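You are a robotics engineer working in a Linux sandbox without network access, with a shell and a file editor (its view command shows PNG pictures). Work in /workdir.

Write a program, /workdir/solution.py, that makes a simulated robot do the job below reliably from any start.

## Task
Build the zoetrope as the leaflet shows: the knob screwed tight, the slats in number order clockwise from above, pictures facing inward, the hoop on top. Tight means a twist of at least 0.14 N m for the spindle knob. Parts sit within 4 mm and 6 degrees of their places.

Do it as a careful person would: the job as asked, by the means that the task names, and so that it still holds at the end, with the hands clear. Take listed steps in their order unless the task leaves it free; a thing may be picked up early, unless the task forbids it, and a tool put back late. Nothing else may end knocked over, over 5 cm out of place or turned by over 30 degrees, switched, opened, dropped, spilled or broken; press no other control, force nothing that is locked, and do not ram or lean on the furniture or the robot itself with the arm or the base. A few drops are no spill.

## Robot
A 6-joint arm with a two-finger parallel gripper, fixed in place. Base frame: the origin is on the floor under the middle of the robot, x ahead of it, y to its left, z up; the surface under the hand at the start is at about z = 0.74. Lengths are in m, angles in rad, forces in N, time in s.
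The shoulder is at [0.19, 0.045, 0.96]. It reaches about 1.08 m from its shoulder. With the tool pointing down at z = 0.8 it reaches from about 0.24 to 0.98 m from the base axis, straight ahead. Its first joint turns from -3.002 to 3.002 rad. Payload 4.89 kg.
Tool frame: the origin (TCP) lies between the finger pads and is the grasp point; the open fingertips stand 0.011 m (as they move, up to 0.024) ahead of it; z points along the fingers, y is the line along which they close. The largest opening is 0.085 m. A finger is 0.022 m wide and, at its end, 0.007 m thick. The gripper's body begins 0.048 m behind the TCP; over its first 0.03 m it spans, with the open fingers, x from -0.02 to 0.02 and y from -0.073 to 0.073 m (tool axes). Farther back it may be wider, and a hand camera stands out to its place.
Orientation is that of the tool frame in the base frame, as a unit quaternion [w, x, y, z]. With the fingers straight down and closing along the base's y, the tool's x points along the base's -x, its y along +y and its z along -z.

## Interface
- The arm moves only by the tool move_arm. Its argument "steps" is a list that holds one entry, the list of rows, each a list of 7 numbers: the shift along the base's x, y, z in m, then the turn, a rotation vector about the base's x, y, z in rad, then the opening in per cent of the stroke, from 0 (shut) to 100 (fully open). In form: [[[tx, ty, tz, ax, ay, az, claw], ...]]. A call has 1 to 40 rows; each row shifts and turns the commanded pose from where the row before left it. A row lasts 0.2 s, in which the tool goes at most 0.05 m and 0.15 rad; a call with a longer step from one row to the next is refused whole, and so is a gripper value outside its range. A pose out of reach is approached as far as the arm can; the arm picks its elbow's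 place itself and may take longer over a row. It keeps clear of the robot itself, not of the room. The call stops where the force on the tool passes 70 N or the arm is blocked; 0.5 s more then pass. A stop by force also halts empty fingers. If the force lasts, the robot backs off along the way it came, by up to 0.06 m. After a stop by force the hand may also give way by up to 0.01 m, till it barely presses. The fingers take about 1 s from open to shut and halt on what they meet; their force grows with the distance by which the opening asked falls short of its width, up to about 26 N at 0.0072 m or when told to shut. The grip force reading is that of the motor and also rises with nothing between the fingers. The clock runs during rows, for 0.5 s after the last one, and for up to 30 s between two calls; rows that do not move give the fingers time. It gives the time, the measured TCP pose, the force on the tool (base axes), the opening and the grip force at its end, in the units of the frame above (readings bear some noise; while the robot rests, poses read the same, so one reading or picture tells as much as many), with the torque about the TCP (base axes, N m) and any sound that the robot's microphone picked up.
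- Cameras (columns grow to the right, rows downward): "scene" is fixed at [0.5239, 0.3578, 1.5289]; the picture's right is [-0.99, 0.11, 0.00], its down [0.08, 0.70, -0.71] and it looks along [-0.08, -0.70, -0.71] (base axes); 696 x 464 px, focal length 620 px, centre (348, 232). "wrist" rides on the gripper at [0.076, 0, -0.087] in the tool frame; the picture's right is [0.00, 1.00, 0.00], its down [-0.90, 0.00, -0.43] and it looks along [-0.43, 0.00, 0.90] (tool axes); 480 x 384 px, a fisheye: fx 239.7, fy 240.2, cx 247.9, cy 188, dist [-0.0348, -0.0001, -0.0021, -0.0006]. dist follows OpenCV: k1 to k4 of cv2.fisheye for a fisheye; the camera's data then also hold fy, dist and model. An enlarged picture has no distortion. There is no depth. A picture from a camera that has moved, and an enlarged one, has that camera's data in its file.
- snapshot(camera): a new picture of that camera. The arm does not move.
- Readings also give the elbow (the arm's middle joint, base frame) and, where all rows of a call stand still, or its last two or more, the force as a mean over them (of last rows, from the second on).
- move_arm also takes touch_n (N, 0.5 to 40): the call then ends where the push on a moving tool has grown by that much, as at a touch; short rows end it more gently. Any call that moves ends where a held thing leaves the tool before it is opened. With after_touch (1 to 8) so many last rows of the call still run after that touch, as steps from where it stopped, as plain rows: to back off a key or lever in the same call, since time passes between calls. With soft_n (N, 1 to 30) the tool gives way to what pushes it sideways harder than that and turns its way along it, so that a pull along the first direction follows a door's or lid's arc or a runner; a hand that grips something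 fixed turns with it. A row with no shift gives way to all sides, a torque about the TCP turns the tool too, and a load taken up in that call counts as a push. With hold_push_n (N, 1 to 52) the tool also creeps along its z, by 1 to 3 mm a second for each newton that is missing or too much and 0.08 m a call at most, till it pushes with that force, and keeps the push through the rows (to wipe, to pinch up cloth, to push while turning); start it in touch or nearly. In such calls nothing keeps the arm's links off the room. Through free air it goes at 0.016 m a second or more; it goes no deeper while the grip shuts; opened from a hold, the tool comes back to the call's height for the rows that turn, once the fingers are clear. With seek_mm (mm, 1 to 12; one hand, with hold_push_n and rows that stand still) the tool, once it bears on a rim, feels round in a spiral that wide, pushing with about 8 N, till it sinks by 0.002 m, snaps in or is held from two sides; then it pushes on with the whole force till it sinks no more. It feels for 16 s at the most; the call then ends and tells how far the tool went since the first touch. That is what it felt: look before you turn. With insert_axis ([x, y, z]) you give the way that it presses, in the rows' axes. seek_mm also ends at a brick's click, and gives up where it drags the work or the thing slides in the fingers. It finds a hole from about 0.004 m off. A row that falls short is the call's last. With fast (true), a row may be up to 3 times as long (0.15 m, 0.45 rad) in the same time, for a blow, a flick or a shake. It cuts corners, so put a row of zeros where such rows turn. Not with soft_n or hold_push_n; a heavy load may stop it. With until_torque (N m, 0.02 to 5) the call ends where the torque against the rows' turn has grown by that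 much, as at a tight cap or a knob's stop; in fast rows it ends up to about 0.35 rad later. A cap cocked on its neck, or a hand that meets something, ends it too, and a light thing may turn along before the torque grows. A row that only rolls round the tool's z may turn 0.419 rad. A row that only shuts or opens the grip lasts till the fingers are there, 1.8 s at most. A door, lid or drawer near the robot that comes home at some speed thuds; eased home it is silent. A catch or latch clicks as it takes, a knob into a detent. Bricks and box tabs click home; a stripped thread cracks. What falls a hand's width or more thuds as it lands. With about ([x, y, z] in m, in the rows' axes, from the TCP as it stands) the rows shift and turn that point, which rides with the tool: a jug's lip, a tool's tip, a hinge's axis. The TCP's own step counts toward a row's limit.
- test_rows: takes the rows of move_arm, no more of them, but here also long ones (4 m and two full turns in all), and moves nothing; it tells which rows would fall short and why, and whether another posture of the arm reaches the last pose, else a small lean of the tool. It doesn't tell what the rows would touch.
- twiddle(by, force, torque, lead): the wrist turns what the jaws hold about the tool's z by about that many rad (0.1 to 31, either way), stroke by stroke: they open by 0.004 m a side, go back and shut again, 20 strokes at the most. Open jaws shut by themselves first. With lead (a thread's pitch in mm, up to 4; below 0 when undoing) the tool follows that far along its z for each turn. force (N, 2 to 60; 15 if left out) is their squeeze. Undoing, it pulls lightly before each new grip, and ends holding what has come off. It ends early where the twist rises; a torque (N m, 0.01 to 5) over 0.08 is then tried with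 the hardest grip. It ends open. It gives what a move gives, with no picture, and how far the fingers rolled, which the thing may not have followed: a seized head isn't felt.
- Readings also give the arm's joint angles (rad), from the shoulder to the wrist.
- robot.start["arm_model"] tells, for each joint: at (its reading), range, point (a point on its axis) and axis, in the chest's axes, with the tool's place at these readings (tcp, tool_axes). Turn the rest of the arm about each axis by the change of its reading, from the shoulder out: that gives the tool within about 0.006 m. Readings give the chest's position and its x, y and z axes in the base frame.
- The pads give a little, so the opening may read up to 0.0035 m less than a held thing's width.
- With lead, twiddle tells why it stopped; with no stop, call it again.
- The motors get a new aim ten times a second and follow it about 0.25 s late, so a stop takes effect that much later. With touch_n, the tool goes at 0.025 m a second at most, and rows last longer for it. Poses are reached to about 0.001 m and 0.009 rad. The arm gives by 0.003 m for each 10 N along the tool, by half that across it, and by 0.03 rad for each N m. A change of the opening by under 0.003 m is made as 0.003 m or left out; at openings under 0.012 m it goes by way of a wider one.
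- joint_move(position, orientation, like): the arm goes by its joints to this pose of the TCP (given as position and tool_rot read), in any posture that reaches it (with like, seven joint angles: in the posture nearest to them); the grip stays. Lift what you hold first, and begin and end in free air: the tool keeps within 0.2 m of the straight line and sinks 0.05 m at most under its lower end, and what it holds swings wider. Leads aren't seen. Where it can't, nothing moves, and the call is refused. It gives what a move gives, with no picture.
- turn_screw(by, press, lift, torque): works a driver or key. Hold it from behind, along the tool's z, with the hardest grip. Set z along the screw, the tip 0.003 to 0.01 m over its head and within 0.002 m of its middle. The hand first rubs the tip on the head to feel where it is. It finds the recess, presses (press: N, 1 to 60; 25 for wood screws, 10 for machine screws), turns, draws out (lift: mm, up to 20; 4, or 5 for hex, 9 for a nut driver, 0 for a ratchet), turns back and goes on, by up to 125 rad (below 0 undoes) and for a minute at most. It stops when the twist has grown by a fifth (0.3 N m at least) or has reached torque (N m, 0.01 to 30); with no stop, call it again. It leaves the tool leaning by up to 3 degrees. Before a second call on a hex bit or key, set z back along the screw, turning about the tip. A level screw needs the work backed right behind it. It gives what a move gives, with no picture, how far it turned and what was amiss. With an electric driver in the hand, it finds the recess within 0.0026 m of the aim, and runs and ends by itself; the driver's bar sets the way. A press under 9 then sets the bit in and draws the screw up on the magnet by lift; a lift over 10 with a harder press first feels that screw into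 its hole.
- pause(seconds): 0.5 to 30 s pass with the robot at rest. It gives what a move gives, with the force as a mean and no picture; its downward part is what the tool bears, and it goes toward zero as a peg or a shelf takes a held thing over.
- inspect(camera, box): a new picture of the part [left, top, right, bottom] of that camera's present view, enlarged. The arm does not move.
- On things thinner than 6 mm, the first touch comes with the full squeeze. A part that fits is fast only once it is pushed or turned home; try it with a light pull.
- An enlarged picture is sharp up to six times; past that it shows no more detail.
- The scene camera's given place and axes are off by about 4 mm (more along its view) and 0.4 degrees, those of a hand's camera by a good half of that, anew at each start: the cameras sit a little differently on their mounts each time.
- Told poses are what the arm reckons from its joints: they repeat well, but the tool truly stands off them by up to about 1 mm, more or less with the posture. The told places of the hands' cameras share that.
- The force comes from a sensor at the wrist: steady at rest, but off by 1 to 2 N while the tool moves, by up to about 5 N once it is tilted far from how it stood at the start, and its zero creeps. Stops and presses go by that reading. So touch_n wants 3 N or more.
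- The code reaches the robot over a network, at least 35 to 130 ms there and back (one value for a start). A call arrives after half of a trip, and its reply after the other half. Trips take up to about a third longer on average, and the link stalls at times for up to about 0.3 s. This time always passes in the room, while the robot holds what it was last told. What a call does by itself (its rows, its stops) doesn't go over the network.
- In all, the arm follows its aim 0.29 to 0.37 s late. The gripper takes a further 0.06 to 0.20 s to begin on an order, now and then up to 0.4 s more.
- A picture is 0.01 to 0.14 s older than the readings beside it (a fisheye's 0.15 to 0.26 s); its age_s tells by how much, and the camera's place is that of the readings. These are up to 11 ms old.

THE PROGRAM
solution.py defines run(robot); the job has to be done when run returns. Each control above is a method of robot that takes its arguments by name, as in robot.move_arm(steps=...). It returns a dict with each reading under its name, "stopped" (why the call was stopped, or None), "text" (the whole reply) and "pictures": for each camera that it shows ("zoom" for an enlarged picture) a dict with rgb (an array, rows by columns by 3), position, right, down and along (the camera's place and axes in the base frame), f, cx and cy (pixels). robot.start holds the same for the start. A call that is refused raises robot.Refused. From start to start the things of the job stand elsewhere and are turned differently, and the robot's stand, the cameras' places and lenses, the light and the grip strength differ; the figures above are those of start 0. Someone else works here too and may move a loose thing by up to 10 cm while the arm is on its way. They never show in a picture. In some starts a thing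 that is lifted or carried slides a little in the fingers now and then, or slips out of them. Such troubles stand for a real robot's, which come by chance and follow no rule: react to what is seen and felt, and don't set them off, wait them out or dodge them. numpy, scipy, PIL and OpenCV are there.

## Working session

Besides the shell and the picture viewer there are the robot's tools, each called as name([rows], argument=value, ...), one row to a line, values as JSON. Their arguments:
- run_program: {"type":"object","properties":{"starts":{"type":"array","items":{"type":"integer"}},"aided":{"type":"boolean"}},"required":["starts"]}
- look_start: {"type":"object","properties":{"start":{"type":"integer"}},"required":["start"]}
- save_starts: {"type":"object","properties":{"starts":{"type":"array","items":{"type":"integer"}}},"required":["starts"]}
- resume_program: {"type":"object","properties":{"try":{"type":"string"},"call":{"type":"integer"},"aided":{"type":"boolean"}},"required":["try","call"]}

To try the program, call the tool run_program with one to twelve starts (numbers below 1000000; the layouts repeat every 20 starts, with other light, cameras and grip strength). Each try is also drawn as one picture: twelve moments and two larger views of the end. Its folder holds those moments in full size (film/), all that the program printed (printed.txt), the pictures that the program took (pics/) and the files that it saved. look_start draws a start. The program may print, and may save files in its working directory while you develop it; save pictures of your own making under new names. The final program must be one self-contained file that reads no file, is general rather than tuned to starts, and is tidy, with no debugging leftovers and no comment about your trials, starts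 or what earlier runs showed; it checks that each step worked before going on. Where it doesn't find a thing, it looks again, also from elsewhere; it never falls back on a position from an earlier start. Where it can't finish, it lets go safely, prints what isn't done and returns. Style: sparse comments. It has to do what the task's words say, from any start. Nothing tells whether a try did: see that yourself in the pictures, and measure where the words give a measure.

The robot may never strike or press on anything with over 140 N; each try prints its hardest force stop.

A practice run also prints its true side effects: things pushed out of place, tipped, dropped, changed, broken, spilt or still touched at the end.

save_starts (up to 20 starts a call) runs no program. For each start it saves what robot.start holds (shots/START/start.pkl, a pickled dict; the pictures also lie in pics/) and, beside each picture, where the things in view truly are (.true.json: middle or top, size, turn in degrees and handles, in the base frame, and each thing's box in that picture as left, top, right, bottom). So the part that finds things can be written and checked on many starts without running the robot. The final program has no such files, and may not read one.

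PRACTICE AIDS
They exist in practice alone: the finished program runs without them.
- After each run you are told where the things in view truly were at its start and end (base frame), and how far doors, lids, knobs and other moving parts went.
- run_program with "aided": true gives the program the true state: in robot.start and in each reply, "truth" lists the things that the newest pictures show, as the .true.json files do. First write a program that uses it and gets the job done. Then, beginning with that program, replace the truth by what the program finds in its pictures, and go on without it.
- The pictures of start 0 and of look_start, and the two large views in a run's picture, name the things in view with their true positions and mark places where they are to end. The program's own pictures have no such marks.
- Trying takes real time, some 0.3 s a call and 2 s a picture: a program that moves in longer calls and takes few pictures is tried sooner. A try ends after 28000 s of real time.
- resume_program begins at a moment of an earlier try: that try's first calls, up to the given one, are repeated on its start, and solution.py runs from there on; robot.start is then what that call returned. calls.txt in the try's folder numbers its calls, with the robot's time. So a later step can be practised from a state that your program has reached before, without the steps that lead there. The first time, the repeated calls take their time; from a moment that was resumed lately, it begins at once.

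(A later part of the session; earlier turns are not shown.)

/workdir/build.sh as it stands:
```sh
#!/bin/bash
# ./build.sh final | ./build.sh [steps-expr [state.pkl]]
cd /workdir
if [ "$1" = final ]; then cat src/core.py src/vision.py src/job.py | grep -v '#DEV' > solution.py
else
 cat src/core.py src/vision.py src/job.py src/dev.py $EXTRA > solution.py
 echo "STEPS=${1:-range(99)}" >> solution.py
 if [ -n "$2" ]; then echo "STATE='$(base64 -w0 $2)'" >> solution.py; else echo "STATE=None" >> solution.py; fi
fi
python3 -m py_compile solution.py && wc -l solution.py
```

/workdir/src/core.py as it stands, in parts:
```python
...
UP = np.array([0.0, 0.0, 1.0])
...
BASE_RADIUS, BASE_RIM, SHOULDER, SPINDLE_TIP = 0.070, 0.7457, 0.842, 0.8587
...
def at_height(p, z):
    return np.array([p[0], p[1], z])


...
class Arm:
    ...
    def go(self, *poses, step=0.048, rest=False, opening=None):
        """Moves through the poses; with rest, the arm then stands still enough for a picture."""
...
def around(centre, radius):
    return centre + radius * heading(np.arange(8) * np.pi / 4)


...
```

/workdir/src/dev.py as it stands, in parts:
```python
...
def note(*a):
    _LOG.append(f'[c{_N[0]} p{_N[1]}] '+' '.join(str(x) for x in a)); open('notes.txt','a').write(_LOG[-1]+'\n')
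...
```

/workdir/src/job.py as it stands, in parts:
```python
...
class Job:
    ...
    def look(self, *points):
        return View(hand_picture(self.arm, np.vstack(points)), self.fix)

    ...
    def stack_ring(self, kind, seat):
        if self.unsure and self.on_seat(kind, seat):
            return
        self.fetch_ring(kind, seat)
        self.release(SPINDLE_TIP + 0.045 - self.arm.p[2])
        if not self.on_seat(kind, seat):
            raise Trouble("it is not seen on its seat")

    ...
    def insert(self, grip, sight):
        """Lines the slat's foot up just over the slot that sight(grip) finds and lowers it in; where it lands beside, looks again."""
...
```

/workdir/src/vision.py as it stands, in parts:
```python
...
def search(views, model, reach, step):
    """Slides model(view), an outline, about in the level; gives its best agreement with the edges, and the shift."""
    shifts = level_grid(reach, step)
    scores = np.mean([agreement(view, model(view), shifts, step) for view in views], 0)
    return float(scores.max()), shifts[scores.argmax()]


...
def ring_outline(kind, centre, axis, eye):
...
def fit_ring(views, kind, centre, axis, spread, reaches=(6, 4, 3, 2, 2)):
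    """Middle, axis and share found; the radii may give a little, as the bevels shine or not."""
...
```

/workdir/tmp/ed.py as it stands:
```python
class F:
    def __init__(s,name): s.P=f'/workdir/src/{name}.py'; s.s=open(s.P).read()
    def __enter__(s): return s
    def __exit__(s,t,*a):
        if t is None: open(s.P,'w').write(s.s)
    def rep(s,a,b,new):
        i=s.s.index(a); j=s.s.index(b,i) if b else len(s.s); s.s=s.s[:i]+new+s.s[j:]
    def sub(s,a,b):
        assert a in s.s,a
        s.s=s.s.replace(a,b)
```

```bash
cd /workdir && cat > tmp/e.py <<'E'
import sys; sys.path.insert(0,'/workdir/tmp')
from ed import F
with F('core') as f:
    f.sub('''# depth: how far past its middle the fingertips go.
Kind = namedtuple("Kind", "name radius height face hole upper lower depth")''','''# depth: how far past its middle the fingertips go; enough: the share of its outline that shows it on the spindle.
Kind = namedtuple("Kind", "name radius height face hole upper lower depth enough")''')
    f.sub("0.0144, -0.0131, 0.0)","0.0144, -0.0131, 0.0, 0.45)")
    f.sub("-0.0036, 0.003)","-0.0036, 0.003, 0.5)")
    f.sub("-0.0024, 0.0035)","-0.0024, 0.0035, 0.6)")
    f.sub("-0.0033, 0.002)","-0.0033, 0.002, 0.4)")
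with F('job') as f:
    f.rep("            view = self.look(around(centre, 0.035))\n            for guess","    def stack_ring(",'''            view = self.look(around(centre, 0.035))
            guesses = centre + np.outer(np.arange(0.003 - slack, slack - 0.002, 0.004), UP)
            seen, _, share = max((fit_upright_ring(view, kind, guess) for guess in guesses), key=lambda f: f[2])
            note('seat', np.round((seen - centre) * 1e3, 1), round(share, 2))  #DEV
            if share > kind.enough and abs(seen[2] - centre[2]) < slack:
                self.base = at_height(seen, BASE_RIM)
                return seen[2] - kind.height / 2

''')
with F('vision') as f:
    f.sub("def find_ring(",'''def fit_upright_ring(view, kind, near):
    shift = search([view], lambda _: ring_outline(kind, near, UP, view.p), 0.004, 0.0005)[1]
    return fit_ring([view], kind, near + shift, UP, [0.001, 0.001, 0.001, 0.01, 0.01])


def find_ring(''')
E
python3 tmp/e.py; EXTRA=src/x_drop2.py ./build.sh 'range(8)'; cat > tmp/n.sh <<'E'
#!/bin/bash
# condensed notes of a run
for d in /workdir/runs/$1*; do echo "=== $(basename $d)"; grep -v '] pic' $d/notes.txt | grep -v "${2:-spots\|\] slot \|\] drum \[\|\] lean\|\] held\|\] slat \|grasp\|\] grip\|== slat\|\] stands\|\] fix\|tip - rim\|in hand\|\] lower\|rack\|\] seek}" | sed 's/  */ /g; s/^\[c\([0-9]*\) p\([0-9]*\)\]/\1,\2/' | cut -c1-100; done
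E
chmod +x tmp/n.sh
```

```text
1822 solution.py
```

run_program(starts=[60,66,67,68,70,73], aided=true)

```text
start 60: the program ran to its end; ended at 273 s after 217 calls; force stops 0; side effects: none; picture: runs/031_start60/film.png
truly, at the start (base frame, m): wooden column middle [0.549, -0.38, 0.755], turned -127.0 degrees; brass collar middle [0.753, -0.141, 0.752], turned -176.0 degrees; ball bearing middle [0.761, -0.24, 0.752], turned 136.0 degrees; drum floor middle [0.548, -0.173, 0.762], turned -135.0 degrees; brass collar middle [0.336, -0.291, 0.744], turned -70.0 degrees; picture slat middle [0.286, -0.683, 0.793], turned -128.0 degrees; picture slat middle [0.27, -0.613, 0.793], turned -128.0 degrees; picture slat middle [0.231, -0.754, 0.793], turned -128.0 degrees; picture slat middle [0.16, -0.756, 0.793], turned -128.0 degrees; picture slat middle [0.215, -0.685, 0.793], turned -128.0 degrees; picture slat middle [0.258, -0.718, 0.793], turned -128.0 degrees; picture slat middle [0.297, -0.578, 0.793], turned -128.0 degrees; picture slat middle [0.313, -0.647, 0.793], turned -128.0 degrees; picture slat middle [0.187, -0.72, 0.793], turned -128.0 degrees; picture slat middle [0.203, -0.79, 0.793], turned -128.0 degrees; picture slat middle [0.242, -0.649, 0.793], turned -128.0 degrees
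truly, at the end (base frame, m): drum floor middle [0.403, -0.41, 0.819], turned -178.0 degrees; brass collar middle [0.403, -0.411, 0.838], turned -138.0 degrees; picture slat middle [0.286, -0.683, 0.793], turned -128.0 degrees; picture slat middle [0.27, -0.613, 0.793], turned -128.0 degrees; picture slat middle [0.231, -0.754, 0.793], turned -128.0 degrees; picture slat middle [0.16, -0.756, 0.793], turned -128.0 degrees; picture slat middle [0.215, -0.685, 0.793], turned -128.0 degrees; picture slat middle [0.258, -0.718, 0.793], turned -128.0 degrees; picture slat middle [0.297, -0.578, 0.793], turned -128.0 degrees; picture slat middle [0.313, -0.647, 0.793], turned -128.0 degrees; picture slat middle [0.187, -0.72, 0.793], turned -128.0 degrees; picture slat middle [0.203, -0.79, 0.793], turned -128.0 degrees; picture slat middle [0.242, -0.649, 0.793], turned -128.0 degrees; picture slat middle [0.341, -0.611, 0.793], turned -128.0 degrees; top hoop middle [0.108, -0.568, 0.755], turned -41.0 degrees; spindle knob middle [0.403, -0.41, 0.858], turned -157.0 degrees
Trouble with the lower collar: dropped on purpose
The zoetrope is built.

start 66: the program ran to its end; ended at 260 s after 212 calls; force stops 0; side effects: none; picture: runs/031_start66/film.png
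truly, at the start (base frame, m): wooden column middle [0.352, -0.306, 0.755], turned 91.0 degrees; brass collar middle [0.705, -0.149, 0.752], turned 153.0 degrees; ball bearing middle [0.755, -0.272, 0.751], turned -130.0 degrees; drum floor middle [0.552, -0.171, 0.762], turned 45.0 degrees; brass collar middle [0.807, -0.186, 0.752], turned -81.0 degrees; picture slat middle [0.28, -0.702, 0.793], turned -136.0 degrees; picture slat middle [0.274, -0.632, 0.793], turned -136.0 degrees; picture slat middle [0.215, -0.765, 0.793], turned -136.0 degrees; picture slat middle [0.144, -0.756, 0.793], turned -136.0 degrees; picture slat middle [0.209, -0.694, 0.793], turned -136.0 degrees; picture slat middle [0.247, -0.734, 0.793], turned -136.0 degrees; picture slat middle [0.307, -0.601, 0.793], turned -136.0 degrees; picture slat middle [0.312, -0.671, 0.793], turned -136.0 degrees; picture slat middle [0.177, -0.725, 0.793], turned -136.0 degrees; picture slat middle [0.182, -0.796, 0.793], turned -136.0 degrees; picture slat middle [0.242, -0.663, 0.793], turned -136.0 degrees
truly, at the end (base frame, m): brass collar middle [0.403, -0.409, 0.838], turned 105.0 degrees; drum floor middle [0.403, -0.41, 0.819], turned -6.0 degrees; picture slat middle [0.28, -0.702, 0.793], turned -136.0 degrees; picture slat middle [0.274, -0.632, 0.793], turned -136.0 degrees; picture slat middle [0.215, -0.765, 0.793], turned -136.0 degrees; picture slat middle [0.144, -0.756, 0.793], turned -136.0 degrees; picture slat middle [0.209, -0.694, 0.793], turned -136.0 degrees; picture slat middle [0.247, -0.734, 0.793], turned -136.0 degrees; picture slat middle [0.307, -0.601, 0.793], turned -136.0 degrees; picture slat middle [0.312, -0.671, 0.793], turned -136.0 degrees; picture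 slat middle [0.177, -0.725, 0.793], turned -136.0 degrees; picture slat middle [0.182, -0.796, 0.793], turned -136.0 degrees; picture slat middle [0.242, -0.663, 0.793], turned -136.0 degrees; picture slat middle [0.345, -0.64, 0.793], turned -136.0 degrees; top hoop middle [0.135, -0.516, 0.755], turned -37.0 degrees; spindle knob middle [0.403, -0.41, 0.858], turned 168.0 degrees
Trouble with the drum floor: dropped on purpose
Trouble with the drum floor: stopped in row 3: the held thing left the tool; the commanded pose is now the measured one
The zoetrope is built.

start 67: the program ran to its end; ended at 306 s after 236 calls; force stops 0; side effects: none; picture: runs/031_start67/film.png
truly, at the start (base frame, m): wooden column middle [0.395, -0.306, 0.763], turned 62.0 degrees; brass collar middle [0.623, -0.312, 0.752], turned -98.0 degrees; ball bearing middle [0.656, -0.363, 0.75], turned 54.0 degrees; drum floor middle [0.516, -0.195, 0.762], turned 101.0 degrees; brass collar middle [0.464, -0.4, 0.75], turned 142.0 degrees; picture slat middle [0.226, -0.762, 0.793], turned -137.0 degrees; picture slat middle [0.221, -0.692, 0.793], turned -137.0 degrees; picture slat middle [0.161, -0.824, 0.793], turned -137.0 degrees; picture slat middle [0.09, -0.815, 0.793], turned -137.0 degrees; picture slat middle [0.156, -0.753, 0.793], turned -137.0 degrees; picture slat middle [0.193, -0.793, 0.793], turned -137.0 degrees; picture slat middle [0.254, -0.661, 0.793], turned -137.0 degrees; picture slat middle [0.259, -0.732, 0.793], turned -137.0 degrees; picture slat middle [0.123, -0.784, 0.793], turned -137.0 degrees; picture slat middle [0.128, -0.855, 0.793], turned -137.0 degrees; picture slat middle [0.188, -0.722, 0.793], turned -137.0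 degrees
truly, at the end (base frame, m): drum floor middle [0.334, -0.482, 0.819], turned 47.0 degrees; brass collar middle [0.334, -0.482, 0.838], turned -91.0 degrees; picture slat middle [0.226, -0.762, 0.793], turned -137.0 degrees; picture slat middle [0.221, -0.692, 0.793], turned -137.0 degrees; picture slat middle [0.161, -0.824, 0.793], turned -137.0 degrees; picture slat middle [0.09, -0.815, 0.793], turned -137.0 degrees; picture slat middle [0.156, -0.753, 0.793], turned -137.0 degrees; picture slat middle [0.193, -0.793, 0.793], turned -137.0 degrees; picture slat middle [0.254, -0.661, 0.793], turned -137.0 degrees; picture slat middle [0.259, -0.732, 0.793], turned -137.0 degrees; picture slat middle [0.123, -0.784, 0.793], turned -137.0 degrees; picture slat middle [0.128, -0.855, 0.793], turned -137.0 degrees; picture slat middle [0.188, -0.722, 0.793], turned -137.0 degrees; picture slat middle [0.292, -0.701, 0.793], turned -137.0 degrees; top hoop middle [0.046, -0.572, 0.755], turned 81.0 degrees; spindle knob middle [0.334, -0.482, 0.858], turned 19.0 degrees
Trouble with the upper collar: dropped on purpose
The zoetrope is built.

start 68: the program ran to its end; ended at 208 s after 177 calls; force stops 0; side effects: none; picture: runs/031_start68/film.png
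truly, at the start (base frame, m): wooden column middle [0.429, -0.283, 0.763], turned 19.0 degrees; brass collar middle [0.686, -0.157, 0.752], turned -34.0 degrees; ball bearing middle [0.678, -0.239, 0.752], turned 23.0 degrees; drum floor middle [0.53, -0.109, 0.762], turned -57.0 degrees; brass collar middle [0.49, -0.33, 0.752], turned -19.0 degrees; picture slat middle [0.216, -0.696, 0.793], turned -137.0 degrees; picture slat middle [0.211, -0.625, 0.793], turned -137.0 degrees; picture slat middle [0.151, -0.757, 0.793], turned -137.0 degrees; picture slat middle [0.08, -0.748, 0.793], turned -137.0 degrees; picture slat middle [0.145, -0.687, 0.793], turned -137.0 degrees; picture slat middle [0.183, -0.727, 0.793], turned -137.0 degrees; picture slat middle [0.244, -0.594, 0.793], turned -137.0 degrees; picture slat middle [0.249, -0.665, 0.793], turned -137.0 degrees; picture slat middle [0.113, -0.718, 0.793], turned -137.0 degrees; picture slat middle [0.118, -0.788, 0.793], turned -137.0 degrees; picture slat middle [0.178, -0.656, 0.793], turned -137.0 degrees
truly, at the end (base frame, m): brass collar middle [0.331, -0.41, 0.838], turned -79.0 degrees; drum floor middle [0.331, -0.41, 0.819], turned -120.0 degrees; picture slat middle [0.216, -0.696, 0.793], turned -137.0 degrees; picture slat middle [0.211, -0.625, 0.793], turned -137.0 degrees; picture slat middle [0.151, -0.757, 0.793], turned -137.0 degrees; picture slat middle [0.08, -0.748, 0.793], turned -137.0 degrees; picture slat middle [0.145, -0.687, 0.793], turned -137.0 degrees; picture slat middle [0.183, -0.727, 0.793], turned -137.0 degrees; picture slat middle [0.244, -0.594, 0.793], turned -137.0 degrees; picture slat middle [0.249, -0.665, 0.793], turned -137.0 degrees; picture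 slat middle [0.113, -0.718, 0.793], turned -137.0 degrees; picture slat middle [0.118, -0.788, 0.793], turned -137.0 degrees; picture slat middle [0.178, -0.656, 0.793], turned -137.0 degrees; picture slat middle [0.281, -0.634, 0.793], turned -137.0 degrees; top hoop middle [-0.009, -0.606, 0.755], turned -18.0 degrees; spindle knob middle [0.332, -0.41, 0.858], turned -149.0 degrees
Trouble with the column: dropped on purpose
The zoetrope is built.

start 70: the program ran to its end; ended at 332 s after 238 calls; force stops 0; side effects: none; picture: runs/031_start70/film.png
truly, at the start (base frame, m): wooden column middle [0.293, -0.393, 0.755], turned 87.0 degrees; brass collar middle [0.672, -0.262, 0.752], turned 2.0 degrees; ball bearing middle [0.753, -0.407, 0.744], turned -31.0 degrees; drum floor middle [0.513, -0.279, 0.762], turned -135.0 degrees; brass collar middle [0.65, -0.437, 0.75], turned 20.0 degrees; picture slat middle [0.258, -0.8, 0.793], turned -134.0 degrees; picture slat middle [0.249, -0.73, 0.793], turned -134.0 degrees; picture slat middle [0.196, -0.866, 0.793], turned -134.0 degrees; picture slat middle [0.125, -0.86, 0.793], turned -134.0 degrees; picture slat middle [0.187, -0.795, 0.793], turned -134.0 degrees; picture slat middle [0.227, -0.833, 0.793], turned -134.0 degrees; picture slat middle [0.28, -0.697, 0.793], turned -134.0 degrees; picture slat middle [0.289, -0.768, 0.793], turned -134.0 degrees; picture slat middle [0.156, -0.828, 0.793], turned -134.0 degrees; picture slat middle [0.165, -0.898, 0.793], turned -134.0 degrees; picture slat middle [0.218, -0.763, 0.793], turned -134.0 degrees
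truly, at the end (base frame, m): drum floor middle [0.365, -0.513, 0.819], turned 179.0 degrees; brass collar middle [0.365, -0.513, 0.838], turned -17.0 degrees; picture slat middle [0.258, -0.8, 0.793], turned -134.0 degrees; picture slat middle [0.249, -0.73, 0.793], turned -134.0 degrees; picture slat middle [0.196, -0.866, 0.793], turned -134.0 degrees; picture slat middle [0.125, -0.86, 0.793], turned -134.0 degrees; picture slat middle [0.187, -0.795, 0.793], turned -134.0 degrees; picture slat middle [0.227, -0.833, 0.793], turned -134.0 degrees; picture slat middle [0.28, -0.697, 0.793], turned -134.0 degrees; picture slat middle [0.289, -0.768, 0.793], turned -134.0 degrees; picture slat middle [0.156, -0.828, 0.793], turned -134.0 degrees; picture slat middle [0.165, -0.898, 0.793], turned -134.0 degrees; picture slat middle [0.218, -0.763, 0.793], turned -134.0 degrees; picture slat middle [0.32, -0.735, 0.793], turned -134.0 degrees; top hoop middle [0.109, -0.595, 0.755], turned 58.0 degrees; spindle knob middle [0.365, -0.513, 0.85], turned -116.0 degrees
Trouble with the knob: dropped on purpose
The zoetrope is built.

start 73: the program ran to its end; ended at 204 s after 171 calls; force stops 0; side effects: none; picture: runs/031_start73/film.png
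truly, at the start (base frame, m): wooden column middle [0.811, -0.356, 0.755], turned -165.0 degrees; brass collar middle [0.718, -0.152, 0.752], turned 114.0 degrees; ball bearing middle [0.672, -0.269, 0.752], turned -136.0 degrees; drum floor middle [0.562, -0.201, 0.762], turned 133.0 degrees; brass collar middle [0.383, -0.272, 0.744], turned 173.0 degrees; picture slat middle [0.288, -0.69, 0.793], turned -134.0 degrees; picture slat middle [0.28, -0.619, 0.793], turned -134.0 degrees; picture slat middle [0.225, -0.754, 0.793], turned -134.0 degrees; picture slat middle [0.154, -0.748, 0.793], turned -134.0 degrees; picture slat middle [0.217, -0.683, 0.793], turned -134.0 degrees; picture slat middle [0.256, -0.722, 0.793], turned -134.0 degrees; picture slat middle [0.312, -0.587, 0.793], turned -134.0 degrees; picture slat middle [0.319, -0.657, 0.793], turned -134.0 degrees; picture slat middle [0.186, -0.715, 0.793], turned -134.0 degrees; picture slat middle [0.194, -0.786, 0.793], turned -134.0 degrees; picture slat middle [0.249, -0.651, 0.793], turned -134.0 degrees
truly, at the end (base frame, m): drum floor middle [0.403, -0.411, 0.819], turned 94.0 degrees; brass collar middle [0.402, -0.41, 0.838], turned 172.0 degrees; picture slat middle [0.288, -0.69, 0.793], turned -134.0 degrees; picture slat middle [0.28, -0.619, 0.793], turned -134.0 degrees; picture slat middle [0.225, -0.754, 0.793], turned -134.0 degrees; picture slat middle [0.154, -0.748, 0.793], turned -134.0 degrees; picture slat middle [0.217, -0.683, 0.793], turned -134.0 degrees; picture slat middle [0.256, -0.722, 0.793], turned -134.0 degrees; picture slat middle [0.312, -0.587, 0.793], turned -134.0 degrees; picture slat middle [0.319, -0.657, 0.793], turned -134.0 degrees; picture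 slat middle [0.186, -0.715, 0.793], turned -134.0 degrees; picture slat middle [0.194, -0.786, 0.793], turned -134.0 degrees; picture slat middle [0.249, -0.651, 0.793], turned -134.0 degrees; picture slat middle [0.351, -0.625, 0.793], turned -134.0 degrees; top hoop middle [0.105, -0.58, 0.755], turned -151.0 degrees; spindle knob middle [0.403, -0.41, 0.858], turned -131.0 degrees
Trouble with the drum floor: dropped on purpose
The zoetrope is built.
```

```bash
cd /workdir; tmp/n.sh 031 | grep -v "seat \[.*\] 0\.[678]\|finding\|reading" | sed 's/examine//' | cut -c1-86
```

```text
=== 031_start60
27,11 == the column 25
32,13  [0.83 0.27 0.4 0.36] [ 0.5494 -0.3797 0.7537] [-0. 0. 1.]
38,13 layout 0 (2, 0.85)
55,15 == the lower collar 64
60,17  [0.18 0.95 0.34 0.38] [ 0.3356 -0.2909 0.7434] [-0. 0. 1.]
69,17 TROUBLE dropped on purpose
70,17 == the lower collar 82
73,18 seat [-2. 1.4 -0.9] 0.16
76,19 seat [-1.8 -2.5 0.4] 0.16
79,20 seat [-1.9 3.7 -2.7] 0.12
84,22  [0.11 0.16 0.16 0.14] [ 0.3053 -0.2721 0.7394] [-0.97 0.22 0.06]
89,24  [0.22 0.96 0.32 0.44] [ 0.7531 -0.1404 0.751 ] [0.01 0. 1. ]
108,26 == the bearing 138
113,28  [0.17 0.27 0.39 0.71] [ 0.7216 -0.3486 0.7471] [ 0. -0. 1.]
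118,30  [0.24 0.38 0.97 0.36] [ 0.7608 -0.2402 0.7523] [ 0. -0.01 1. ]
140,32 == the drum floor 179
163,35 drum on [-0.4 -0.6 0.2] [0. 0.002 1. ] 1.0
163,35 == the upper collar 205
171,38  [0.17 0.97 0.34 0.35] [ 0.2914 -0.271 0.7437] [ 0. -0. 1.]
189,40 == the knob 234
194,42  [0.19 0.28 0.39 0.75] [ 0.7217 -0.3489 0.7472] [-0. 0.02 1. ]
205,43 ASTRAY [-1. 1.2 -1.4] {}
=== 031_start66
27,11 == the column 24
32,13  [0.84 0.28 0.48 0.35] [ 0.3511 -0.3058 0.7535] [-0. -0. 1.]
38,13 layout 6 (4, 0.85)
54,15 == the lower collar 62
59,17  [0.23 0.97 0.34 0.44] [ 0.8063 -0.1863 0.7511] [0.01 0. 1. ]
77,19 == the bearing 92
82,21  [0.24 0.26 0.55 0.43] [ 0.7543 -0.2708 0.7499] [ 0.37 -0.36 0.85]
102,23 == the drum floor 130
113,24 TROUBLE dropped on purpose
114,24 == the drum floor 143
117,25 drum on [ 7.3 3.6 -10.7] [-0.025 0.05 0.998] 0.1
117,25 drum on [-1.6 -4.3 -8.2] [0.018 0.036 0.999] 0.08
131,28 STOPPED move_arm stopped in row 3: the held thing left the tool; the commanded 
131,28 TROUBLE stopped in row 3: the held thing left the tool; the commanded pose is n
133,28 == the drum floor 163
136,29 drum on [ 6.7 2.7 -5.7] [-0.062 0.033 0.998] 0.08
136,29 drum on [-3.2 -6.5 -6.1] [-0.009 0.033 0.999] 0.06
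162,34 drum on [-0.7 -0.3 -0.1] [-0.001 0.002 1. ] 1.0
162,34 == the upper collar 192
167,36  [0.18 0.94 0.29 0.43] [ 0.7047 -0.1485 0.7516] [-0. -0. 1.]
186,38 == the knob 229
191,40  [0.16 0.24 0.38 0.7 ] [ 0.7369 -0.3444 0.7473] [0.03 0.03 1. ]
=== 031_start67
27,11 == the column 24
32,13  [0.83 0.28 0.23 0.29] [ 0.3955 -0.3062 0.7615] [-0. 0. 1.]
38,13 layout 7 (5, 1)
52,15 == the lower collar 60
57,17  [0.2 0.95 0.31 0.34] [ 0.6227 -0.3119 0.752 ] [ 0. -0.01 1. ]
79,19 == the bearing 92
84,21  [0.25 0.29 0.56 0.41] [ 0.6554 -0.363 0.749 ] [ 0.31 -0.31 0.9 ]
106,23 == the drum floor 132
122,25 ASTRAY [ 0.4 -1.7 1.2] {'touch_n': 5}
131,26 drum on [ 1.7 -0.6 0.1] [0. 0. 1.] 1.0
131,26 == the upper collar 166
136,28  [0.2 0.69 0.37 0.32] [ 0.4641 -0.3999 0.749 ] [-0.39 -0.38 0.84]
146,28 TROUBLE dropped on purpose
147,28 == the upper collar 187
150,29 seat [-2.8 3.7 0.4] 0.17
153,30 seat [-4.3 -3.1 2.5] 0.3
156,31 seat [ 0.3 -2.4 -0.7] 0.22
161,33  [0.18 0.31 0.26 0.21] [ 0.4458 -0.3806 0.7515] [0.67 0.74 0.03]
166,35  [0.16 0.31 0.31 0.2 ] [ 0.4405 -0.3747 0.7508] [0.66 0.75 0.01]
171,37  [0.17 0.25 0.42 0.72] [ 0.7238 -0.3469 0.7478] [-0.01 0. 1. ]
180,40 stand 0.73 [-0.032 0.016 0. ]
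185,42  [0.23 0.25 0.48 0.4 ] [ 0.3285 -0.4804 0.8529] [-0.48 0.18 0.86]
190,44  [0.23 0.98 0.33 0.3 ] [ 0.3014 -0.4653 0.8243] [0. 0. 1.]
209,46 == the knob 276
214,48  [0.26 0.25 0.38 0.69] [ 0.724 -0.347 0.7476] [-0. 0. 1.]
=== 031_start68
27,11 == the column 25
32,13  [0.84 0.21 0.26 0.31] [ 0.4295 -0.2832 0.7615] [-0. 0. 1.]
38,13 layout 8 (1, 1)
42,13 TROUBLE dropped on purpose
43,13 == the column 46
46,14 == the lower collar 48
51,16  [0.22 0.97 0.3 0.4 ] [ 0.4904 -0.3296 0.7515] [ 0. -0. 1.]
70,18 == the bearing 78
75,20  [0.28 0.35 0.99 0.4 ] [ 0.6777 -0.2384 0.7519] [-0. -0. 1.]
97,22 == the drum floor 112
121,25 drum on [-0.1 0.2 -0.1] [-0.001 0.002 1. ] 1.0
121,25 == the upper collar 140
126,27  [0.23 0.93 0.28 0.43] [ 0.6864 -0.1565 0.7518] [0. 0. 1.]
147,29 == the knob 171
152,31  [0.23 0.31 0.37 0.71] [ 0.7007 -0.3123 0.7474] [ 0. -0. 1.]
164,32 ASTRAY [ 1.5 -0.8 -1.1] {}
=== 031_start70
27,11 == the column 26
32,13  [0.85 0.3 0.33 0.36] [ 0.2932 -0.3928 0.7539] [-0. 0. 1.]
38,13 layout 10 (6, 0.85)
54,15 == the lower collar 60
59,17  [0.25 0.96 0.33 0.49] [ 0.6721 -0.2624 0.7515] [ 0. -0. 1.]
82,19 == the bearing 97
87,21  [0.25 0.28 0.99 0.45] [ 0.7525 -0.4068 0.7442] [ 0. -0.01 1. ]
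111,23 == the drum floor 141
136,26 drum on [-2.5 1.9 0.2] [-0.001 -0.001 1. ] 1.0
136,26 == the upper collar 180
141,28  [0.21 0.57 0.38 0.27] [ 0.6492 -0.4369 0.7499] [ 0.43 -0.43 0.79]
162,30 == the knob 218
167,32  [0.22 0.25 0.35 0.66] [ 0.737 -0.3573 0.7488] [ 0.12 -0.13 0.98]
176,32 TROUBLE dropped on purpose
177,32 == the knob 239
180,33 seat [ 0.3 -0.9 -5.7] 0.28
183,34 seat [ 1.6 0.7 -7.7] 0.23
186,35 seat [ -2.3 -2.5 -10. ] 0.37
191,37  [0.21 0.38 0.27 0.32] [ 0.7376 -0.3515 0.7388] [ 0.69 -0.7 0.17]
200,40 stand 0.16 [0.064 0.062 0. ]
205,42  [0.21 0.34 0.31 0.25] [ 0.4542 -0.4527 0.7545] [0.69 0.7 0.18]
216,46  [0.22 0.37 0.5 0.5 ] [ 0.4665 -0.4472 0.7436] [0.01 0.01 1. ]
=== 031_start73
27,11 == the column 24
32,13  [0.81 0.26 0.34 0.36] [ 0.811 -0.3553 0.754 ] [-0. -0. 1.]
38,13 layout 13 (4, 1)
54,15 == the lower collar 62
59,17  [0.24 0.93 0.31 0.43] [ 0.7185 -0.1523 0.7509] [ 0.01 -0.01 1. ]
77,19 == the bearing 93
82,21  [0.24 0.35 0.98 0.43] [ 0.6719 -0.2693 0.7519] [ 0.01 -0. 1. ]
101,23 == the drum floor 122
113,24 TROUBLE dropped on purpose
114,24 == the drum floor 137
117,25 drum on [ 0.6 0.5 -0.2] [-0.002 -0.001 1. ] 1.0
117,25 == the upper collar 139
122,27  [0.18 0.96 0.34 0.31] [ 0.3834 -0.2722 0.7434] [ 0.01 -0. 1. ]
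145,29 == the knob 175
150,31  [0.25 0.27 0.4 0.76] [ 0.6868 -0.3118 0.7555] [-0.01 0.01 1. ]
```

```bash
cd /workdir && grep -v '] pic' runs/031_start66/notes.txt | sed -n '/== the drum floor/,/== the upper/p' | cut -c1-120; sed -n '125,133p' runs/031_start66/calls.txt; grep -h "\] lower\|\] seek\|in hand" runs/031_start70/notes.txt | cut -c1-80
```

```text
[c102 p23] == the drum floor 130
[c105 p24] drum [ 0.5517 -0.171   0.7636] [-0.002  0.001  1.   ] 0.98
[c109 p24] grip 0.032 [-0.3  0.3  0.5] [-0.2 -0.8  0.8]
[c113 p24] TROUBLE dropped on purpose
[c114 p24] == the drum floor 143
[c117 p25] drum on [  7.3   3.6 -10.7] [-0.025  0.05   0.998] 0.1
[c117 p25] drum on [-1.6 -4.3 -8.2] [0.018 0.036 0.999] 0.08
[c120 p26] drum [ 0.5489 -0.1884  0.7655] [-0.001  0.004  1.   ] 0.01
[c126 p28] drum [ 0.4528 -0.331   0.7917] [0.148 0.314 0.938] 0.99
[c130 p28] grip 0.032 [-0.2 -0.6  0.5] [0.4 0.3 1.8]
[c131 p28] STOPPED move_arm stopped in row 3: the held thing left the tool; the commanded pose is now the measured one
[c131 p28] TROUBLE stopped in row 3: the held thing left the tool; the commanded pose is now the measured one
[c133 p28] == the drum floor 163
[c136 p29] drum on [ 6.7  2.7 -5.7] [-0.062  0.033  0.998] 0.08
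[c136 p29] drum on [-3.2 -6.5 -6.1] [-0.009  0.033  0.999] 0.06
[c139 p30] drum [ 0.4516 -0.3337  0.7976] [0.034 0.107 0.994] 0.27
[c145 p32] drum [ 0.4514 -0.3337  0.7923] [0.154 0.318 0.935] 0.96
[c149 p32] grip 0.032 [-0.5  0.4  0. ] [-0.6  0.1  1. ]
[c154 p33] in hand [-0.  -0.  -0.4] [0.005 0.002 0.   ] 1.0
[c157 p33] lower [ 0.3 -0.5  0.4] -1.0
[c162 p34] drum on [-0.7 -0.3 -0.1] [-0.001  0.002  1.   ] 1.0
[c162 p34] == the upper collar 192
125 153.6 s move_arm
126 153.7 s inspect
127 153.8 s test_rows
128 155.5 s move_arm
129 157.8 s move_arm
130 159.1 s move_arm
131 160.5 s move_arm
132 162.0 s move_arm
133 163.4 s move_arm
[c42 p14] in hand [0.3 0.1 0. ] [ 0.014 -0.001  0.   ] 0.65
[c49 p14] lower [ 0.3  0.4 -0.6] -1.3
[c69 p18] in hand [0.1 0.2 0. ] [-0.002 -0.007  0.   ] 0.87
[c77 p18] lower [-0.1 -0.6 -0.3] -1.3
[c97 p22] in hand [-0.3  0.1  0. ] [0.002 0.001 0.   ] 0.73
[c105 p22] lower [  0.2  -0.5 -45.4] -1.3
[c106 p22] seek [1.2 0.9 0.2] [0.5 0.1 5.3]
[c123 p25] in hand [-0.   0.3  0. ] [ 0.    -0.001 -0.   ] 1.0
[c130 p25] lower [  0.   -0.  -36.1] -1.3
[c131 p25] seek [ 3.3 -2.2  0.3] [ 0.4 -1.1  4.2]
[c152 p29] in hand [-0.3  0.1  0. ] [-0.02   0.011  0.002] 0.88
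[c157 p29] lower [ 0.  -0.6 -0.5] -1.3
[c226 p47] in hand [-0.2  0.1  0. ] [-0.006  0.006  0.   ] 0.32
[c229 p47] lower [-0.   0.6  0.1] -1.3
```

```bash
cd /workdir && cat build.sh && wc -l src/*.py
```

```text
#!/bin/bash
# ./build.sh final | ./build.sh [steps-expr [state.pkl]]
cd /workdir
if [ "$1" = final ]; then cat src/core.py src/vision.py src/job.py | grep -v '#DEV' > solution.py
else
 cat src/core.py src/vision.py src/job.py src/dev.py $EXTRA > solution.py
 echo "STEPS=${1:-range(99)}" >> solution.py
 if [ -n "$2" ]; then echo "STATE='$(base64 -w0 $2)'" >> solution.py; else echo "STATE=None" >> solution.py; fi
fi
python3 -m py_compile solution.py && wc -l solution.py
   278 src/core.py
    31 src/dev.py
    24 src/e1.py
    32 src/e2.py
    18 src/e3.py
    38 src/e4.py
    53 src/e5.py
    38 src/e6.py
     7 src/e7.py
    25 src/e8.py
    13 src/e9.py
    46 src/explib.py
   948 src/job.py
    37 src/vis0.py
   540 src/vision.py
     1 src/x.py
    31 src/x_drop.py
    23 src/x_drop2.py
  2183 total
```

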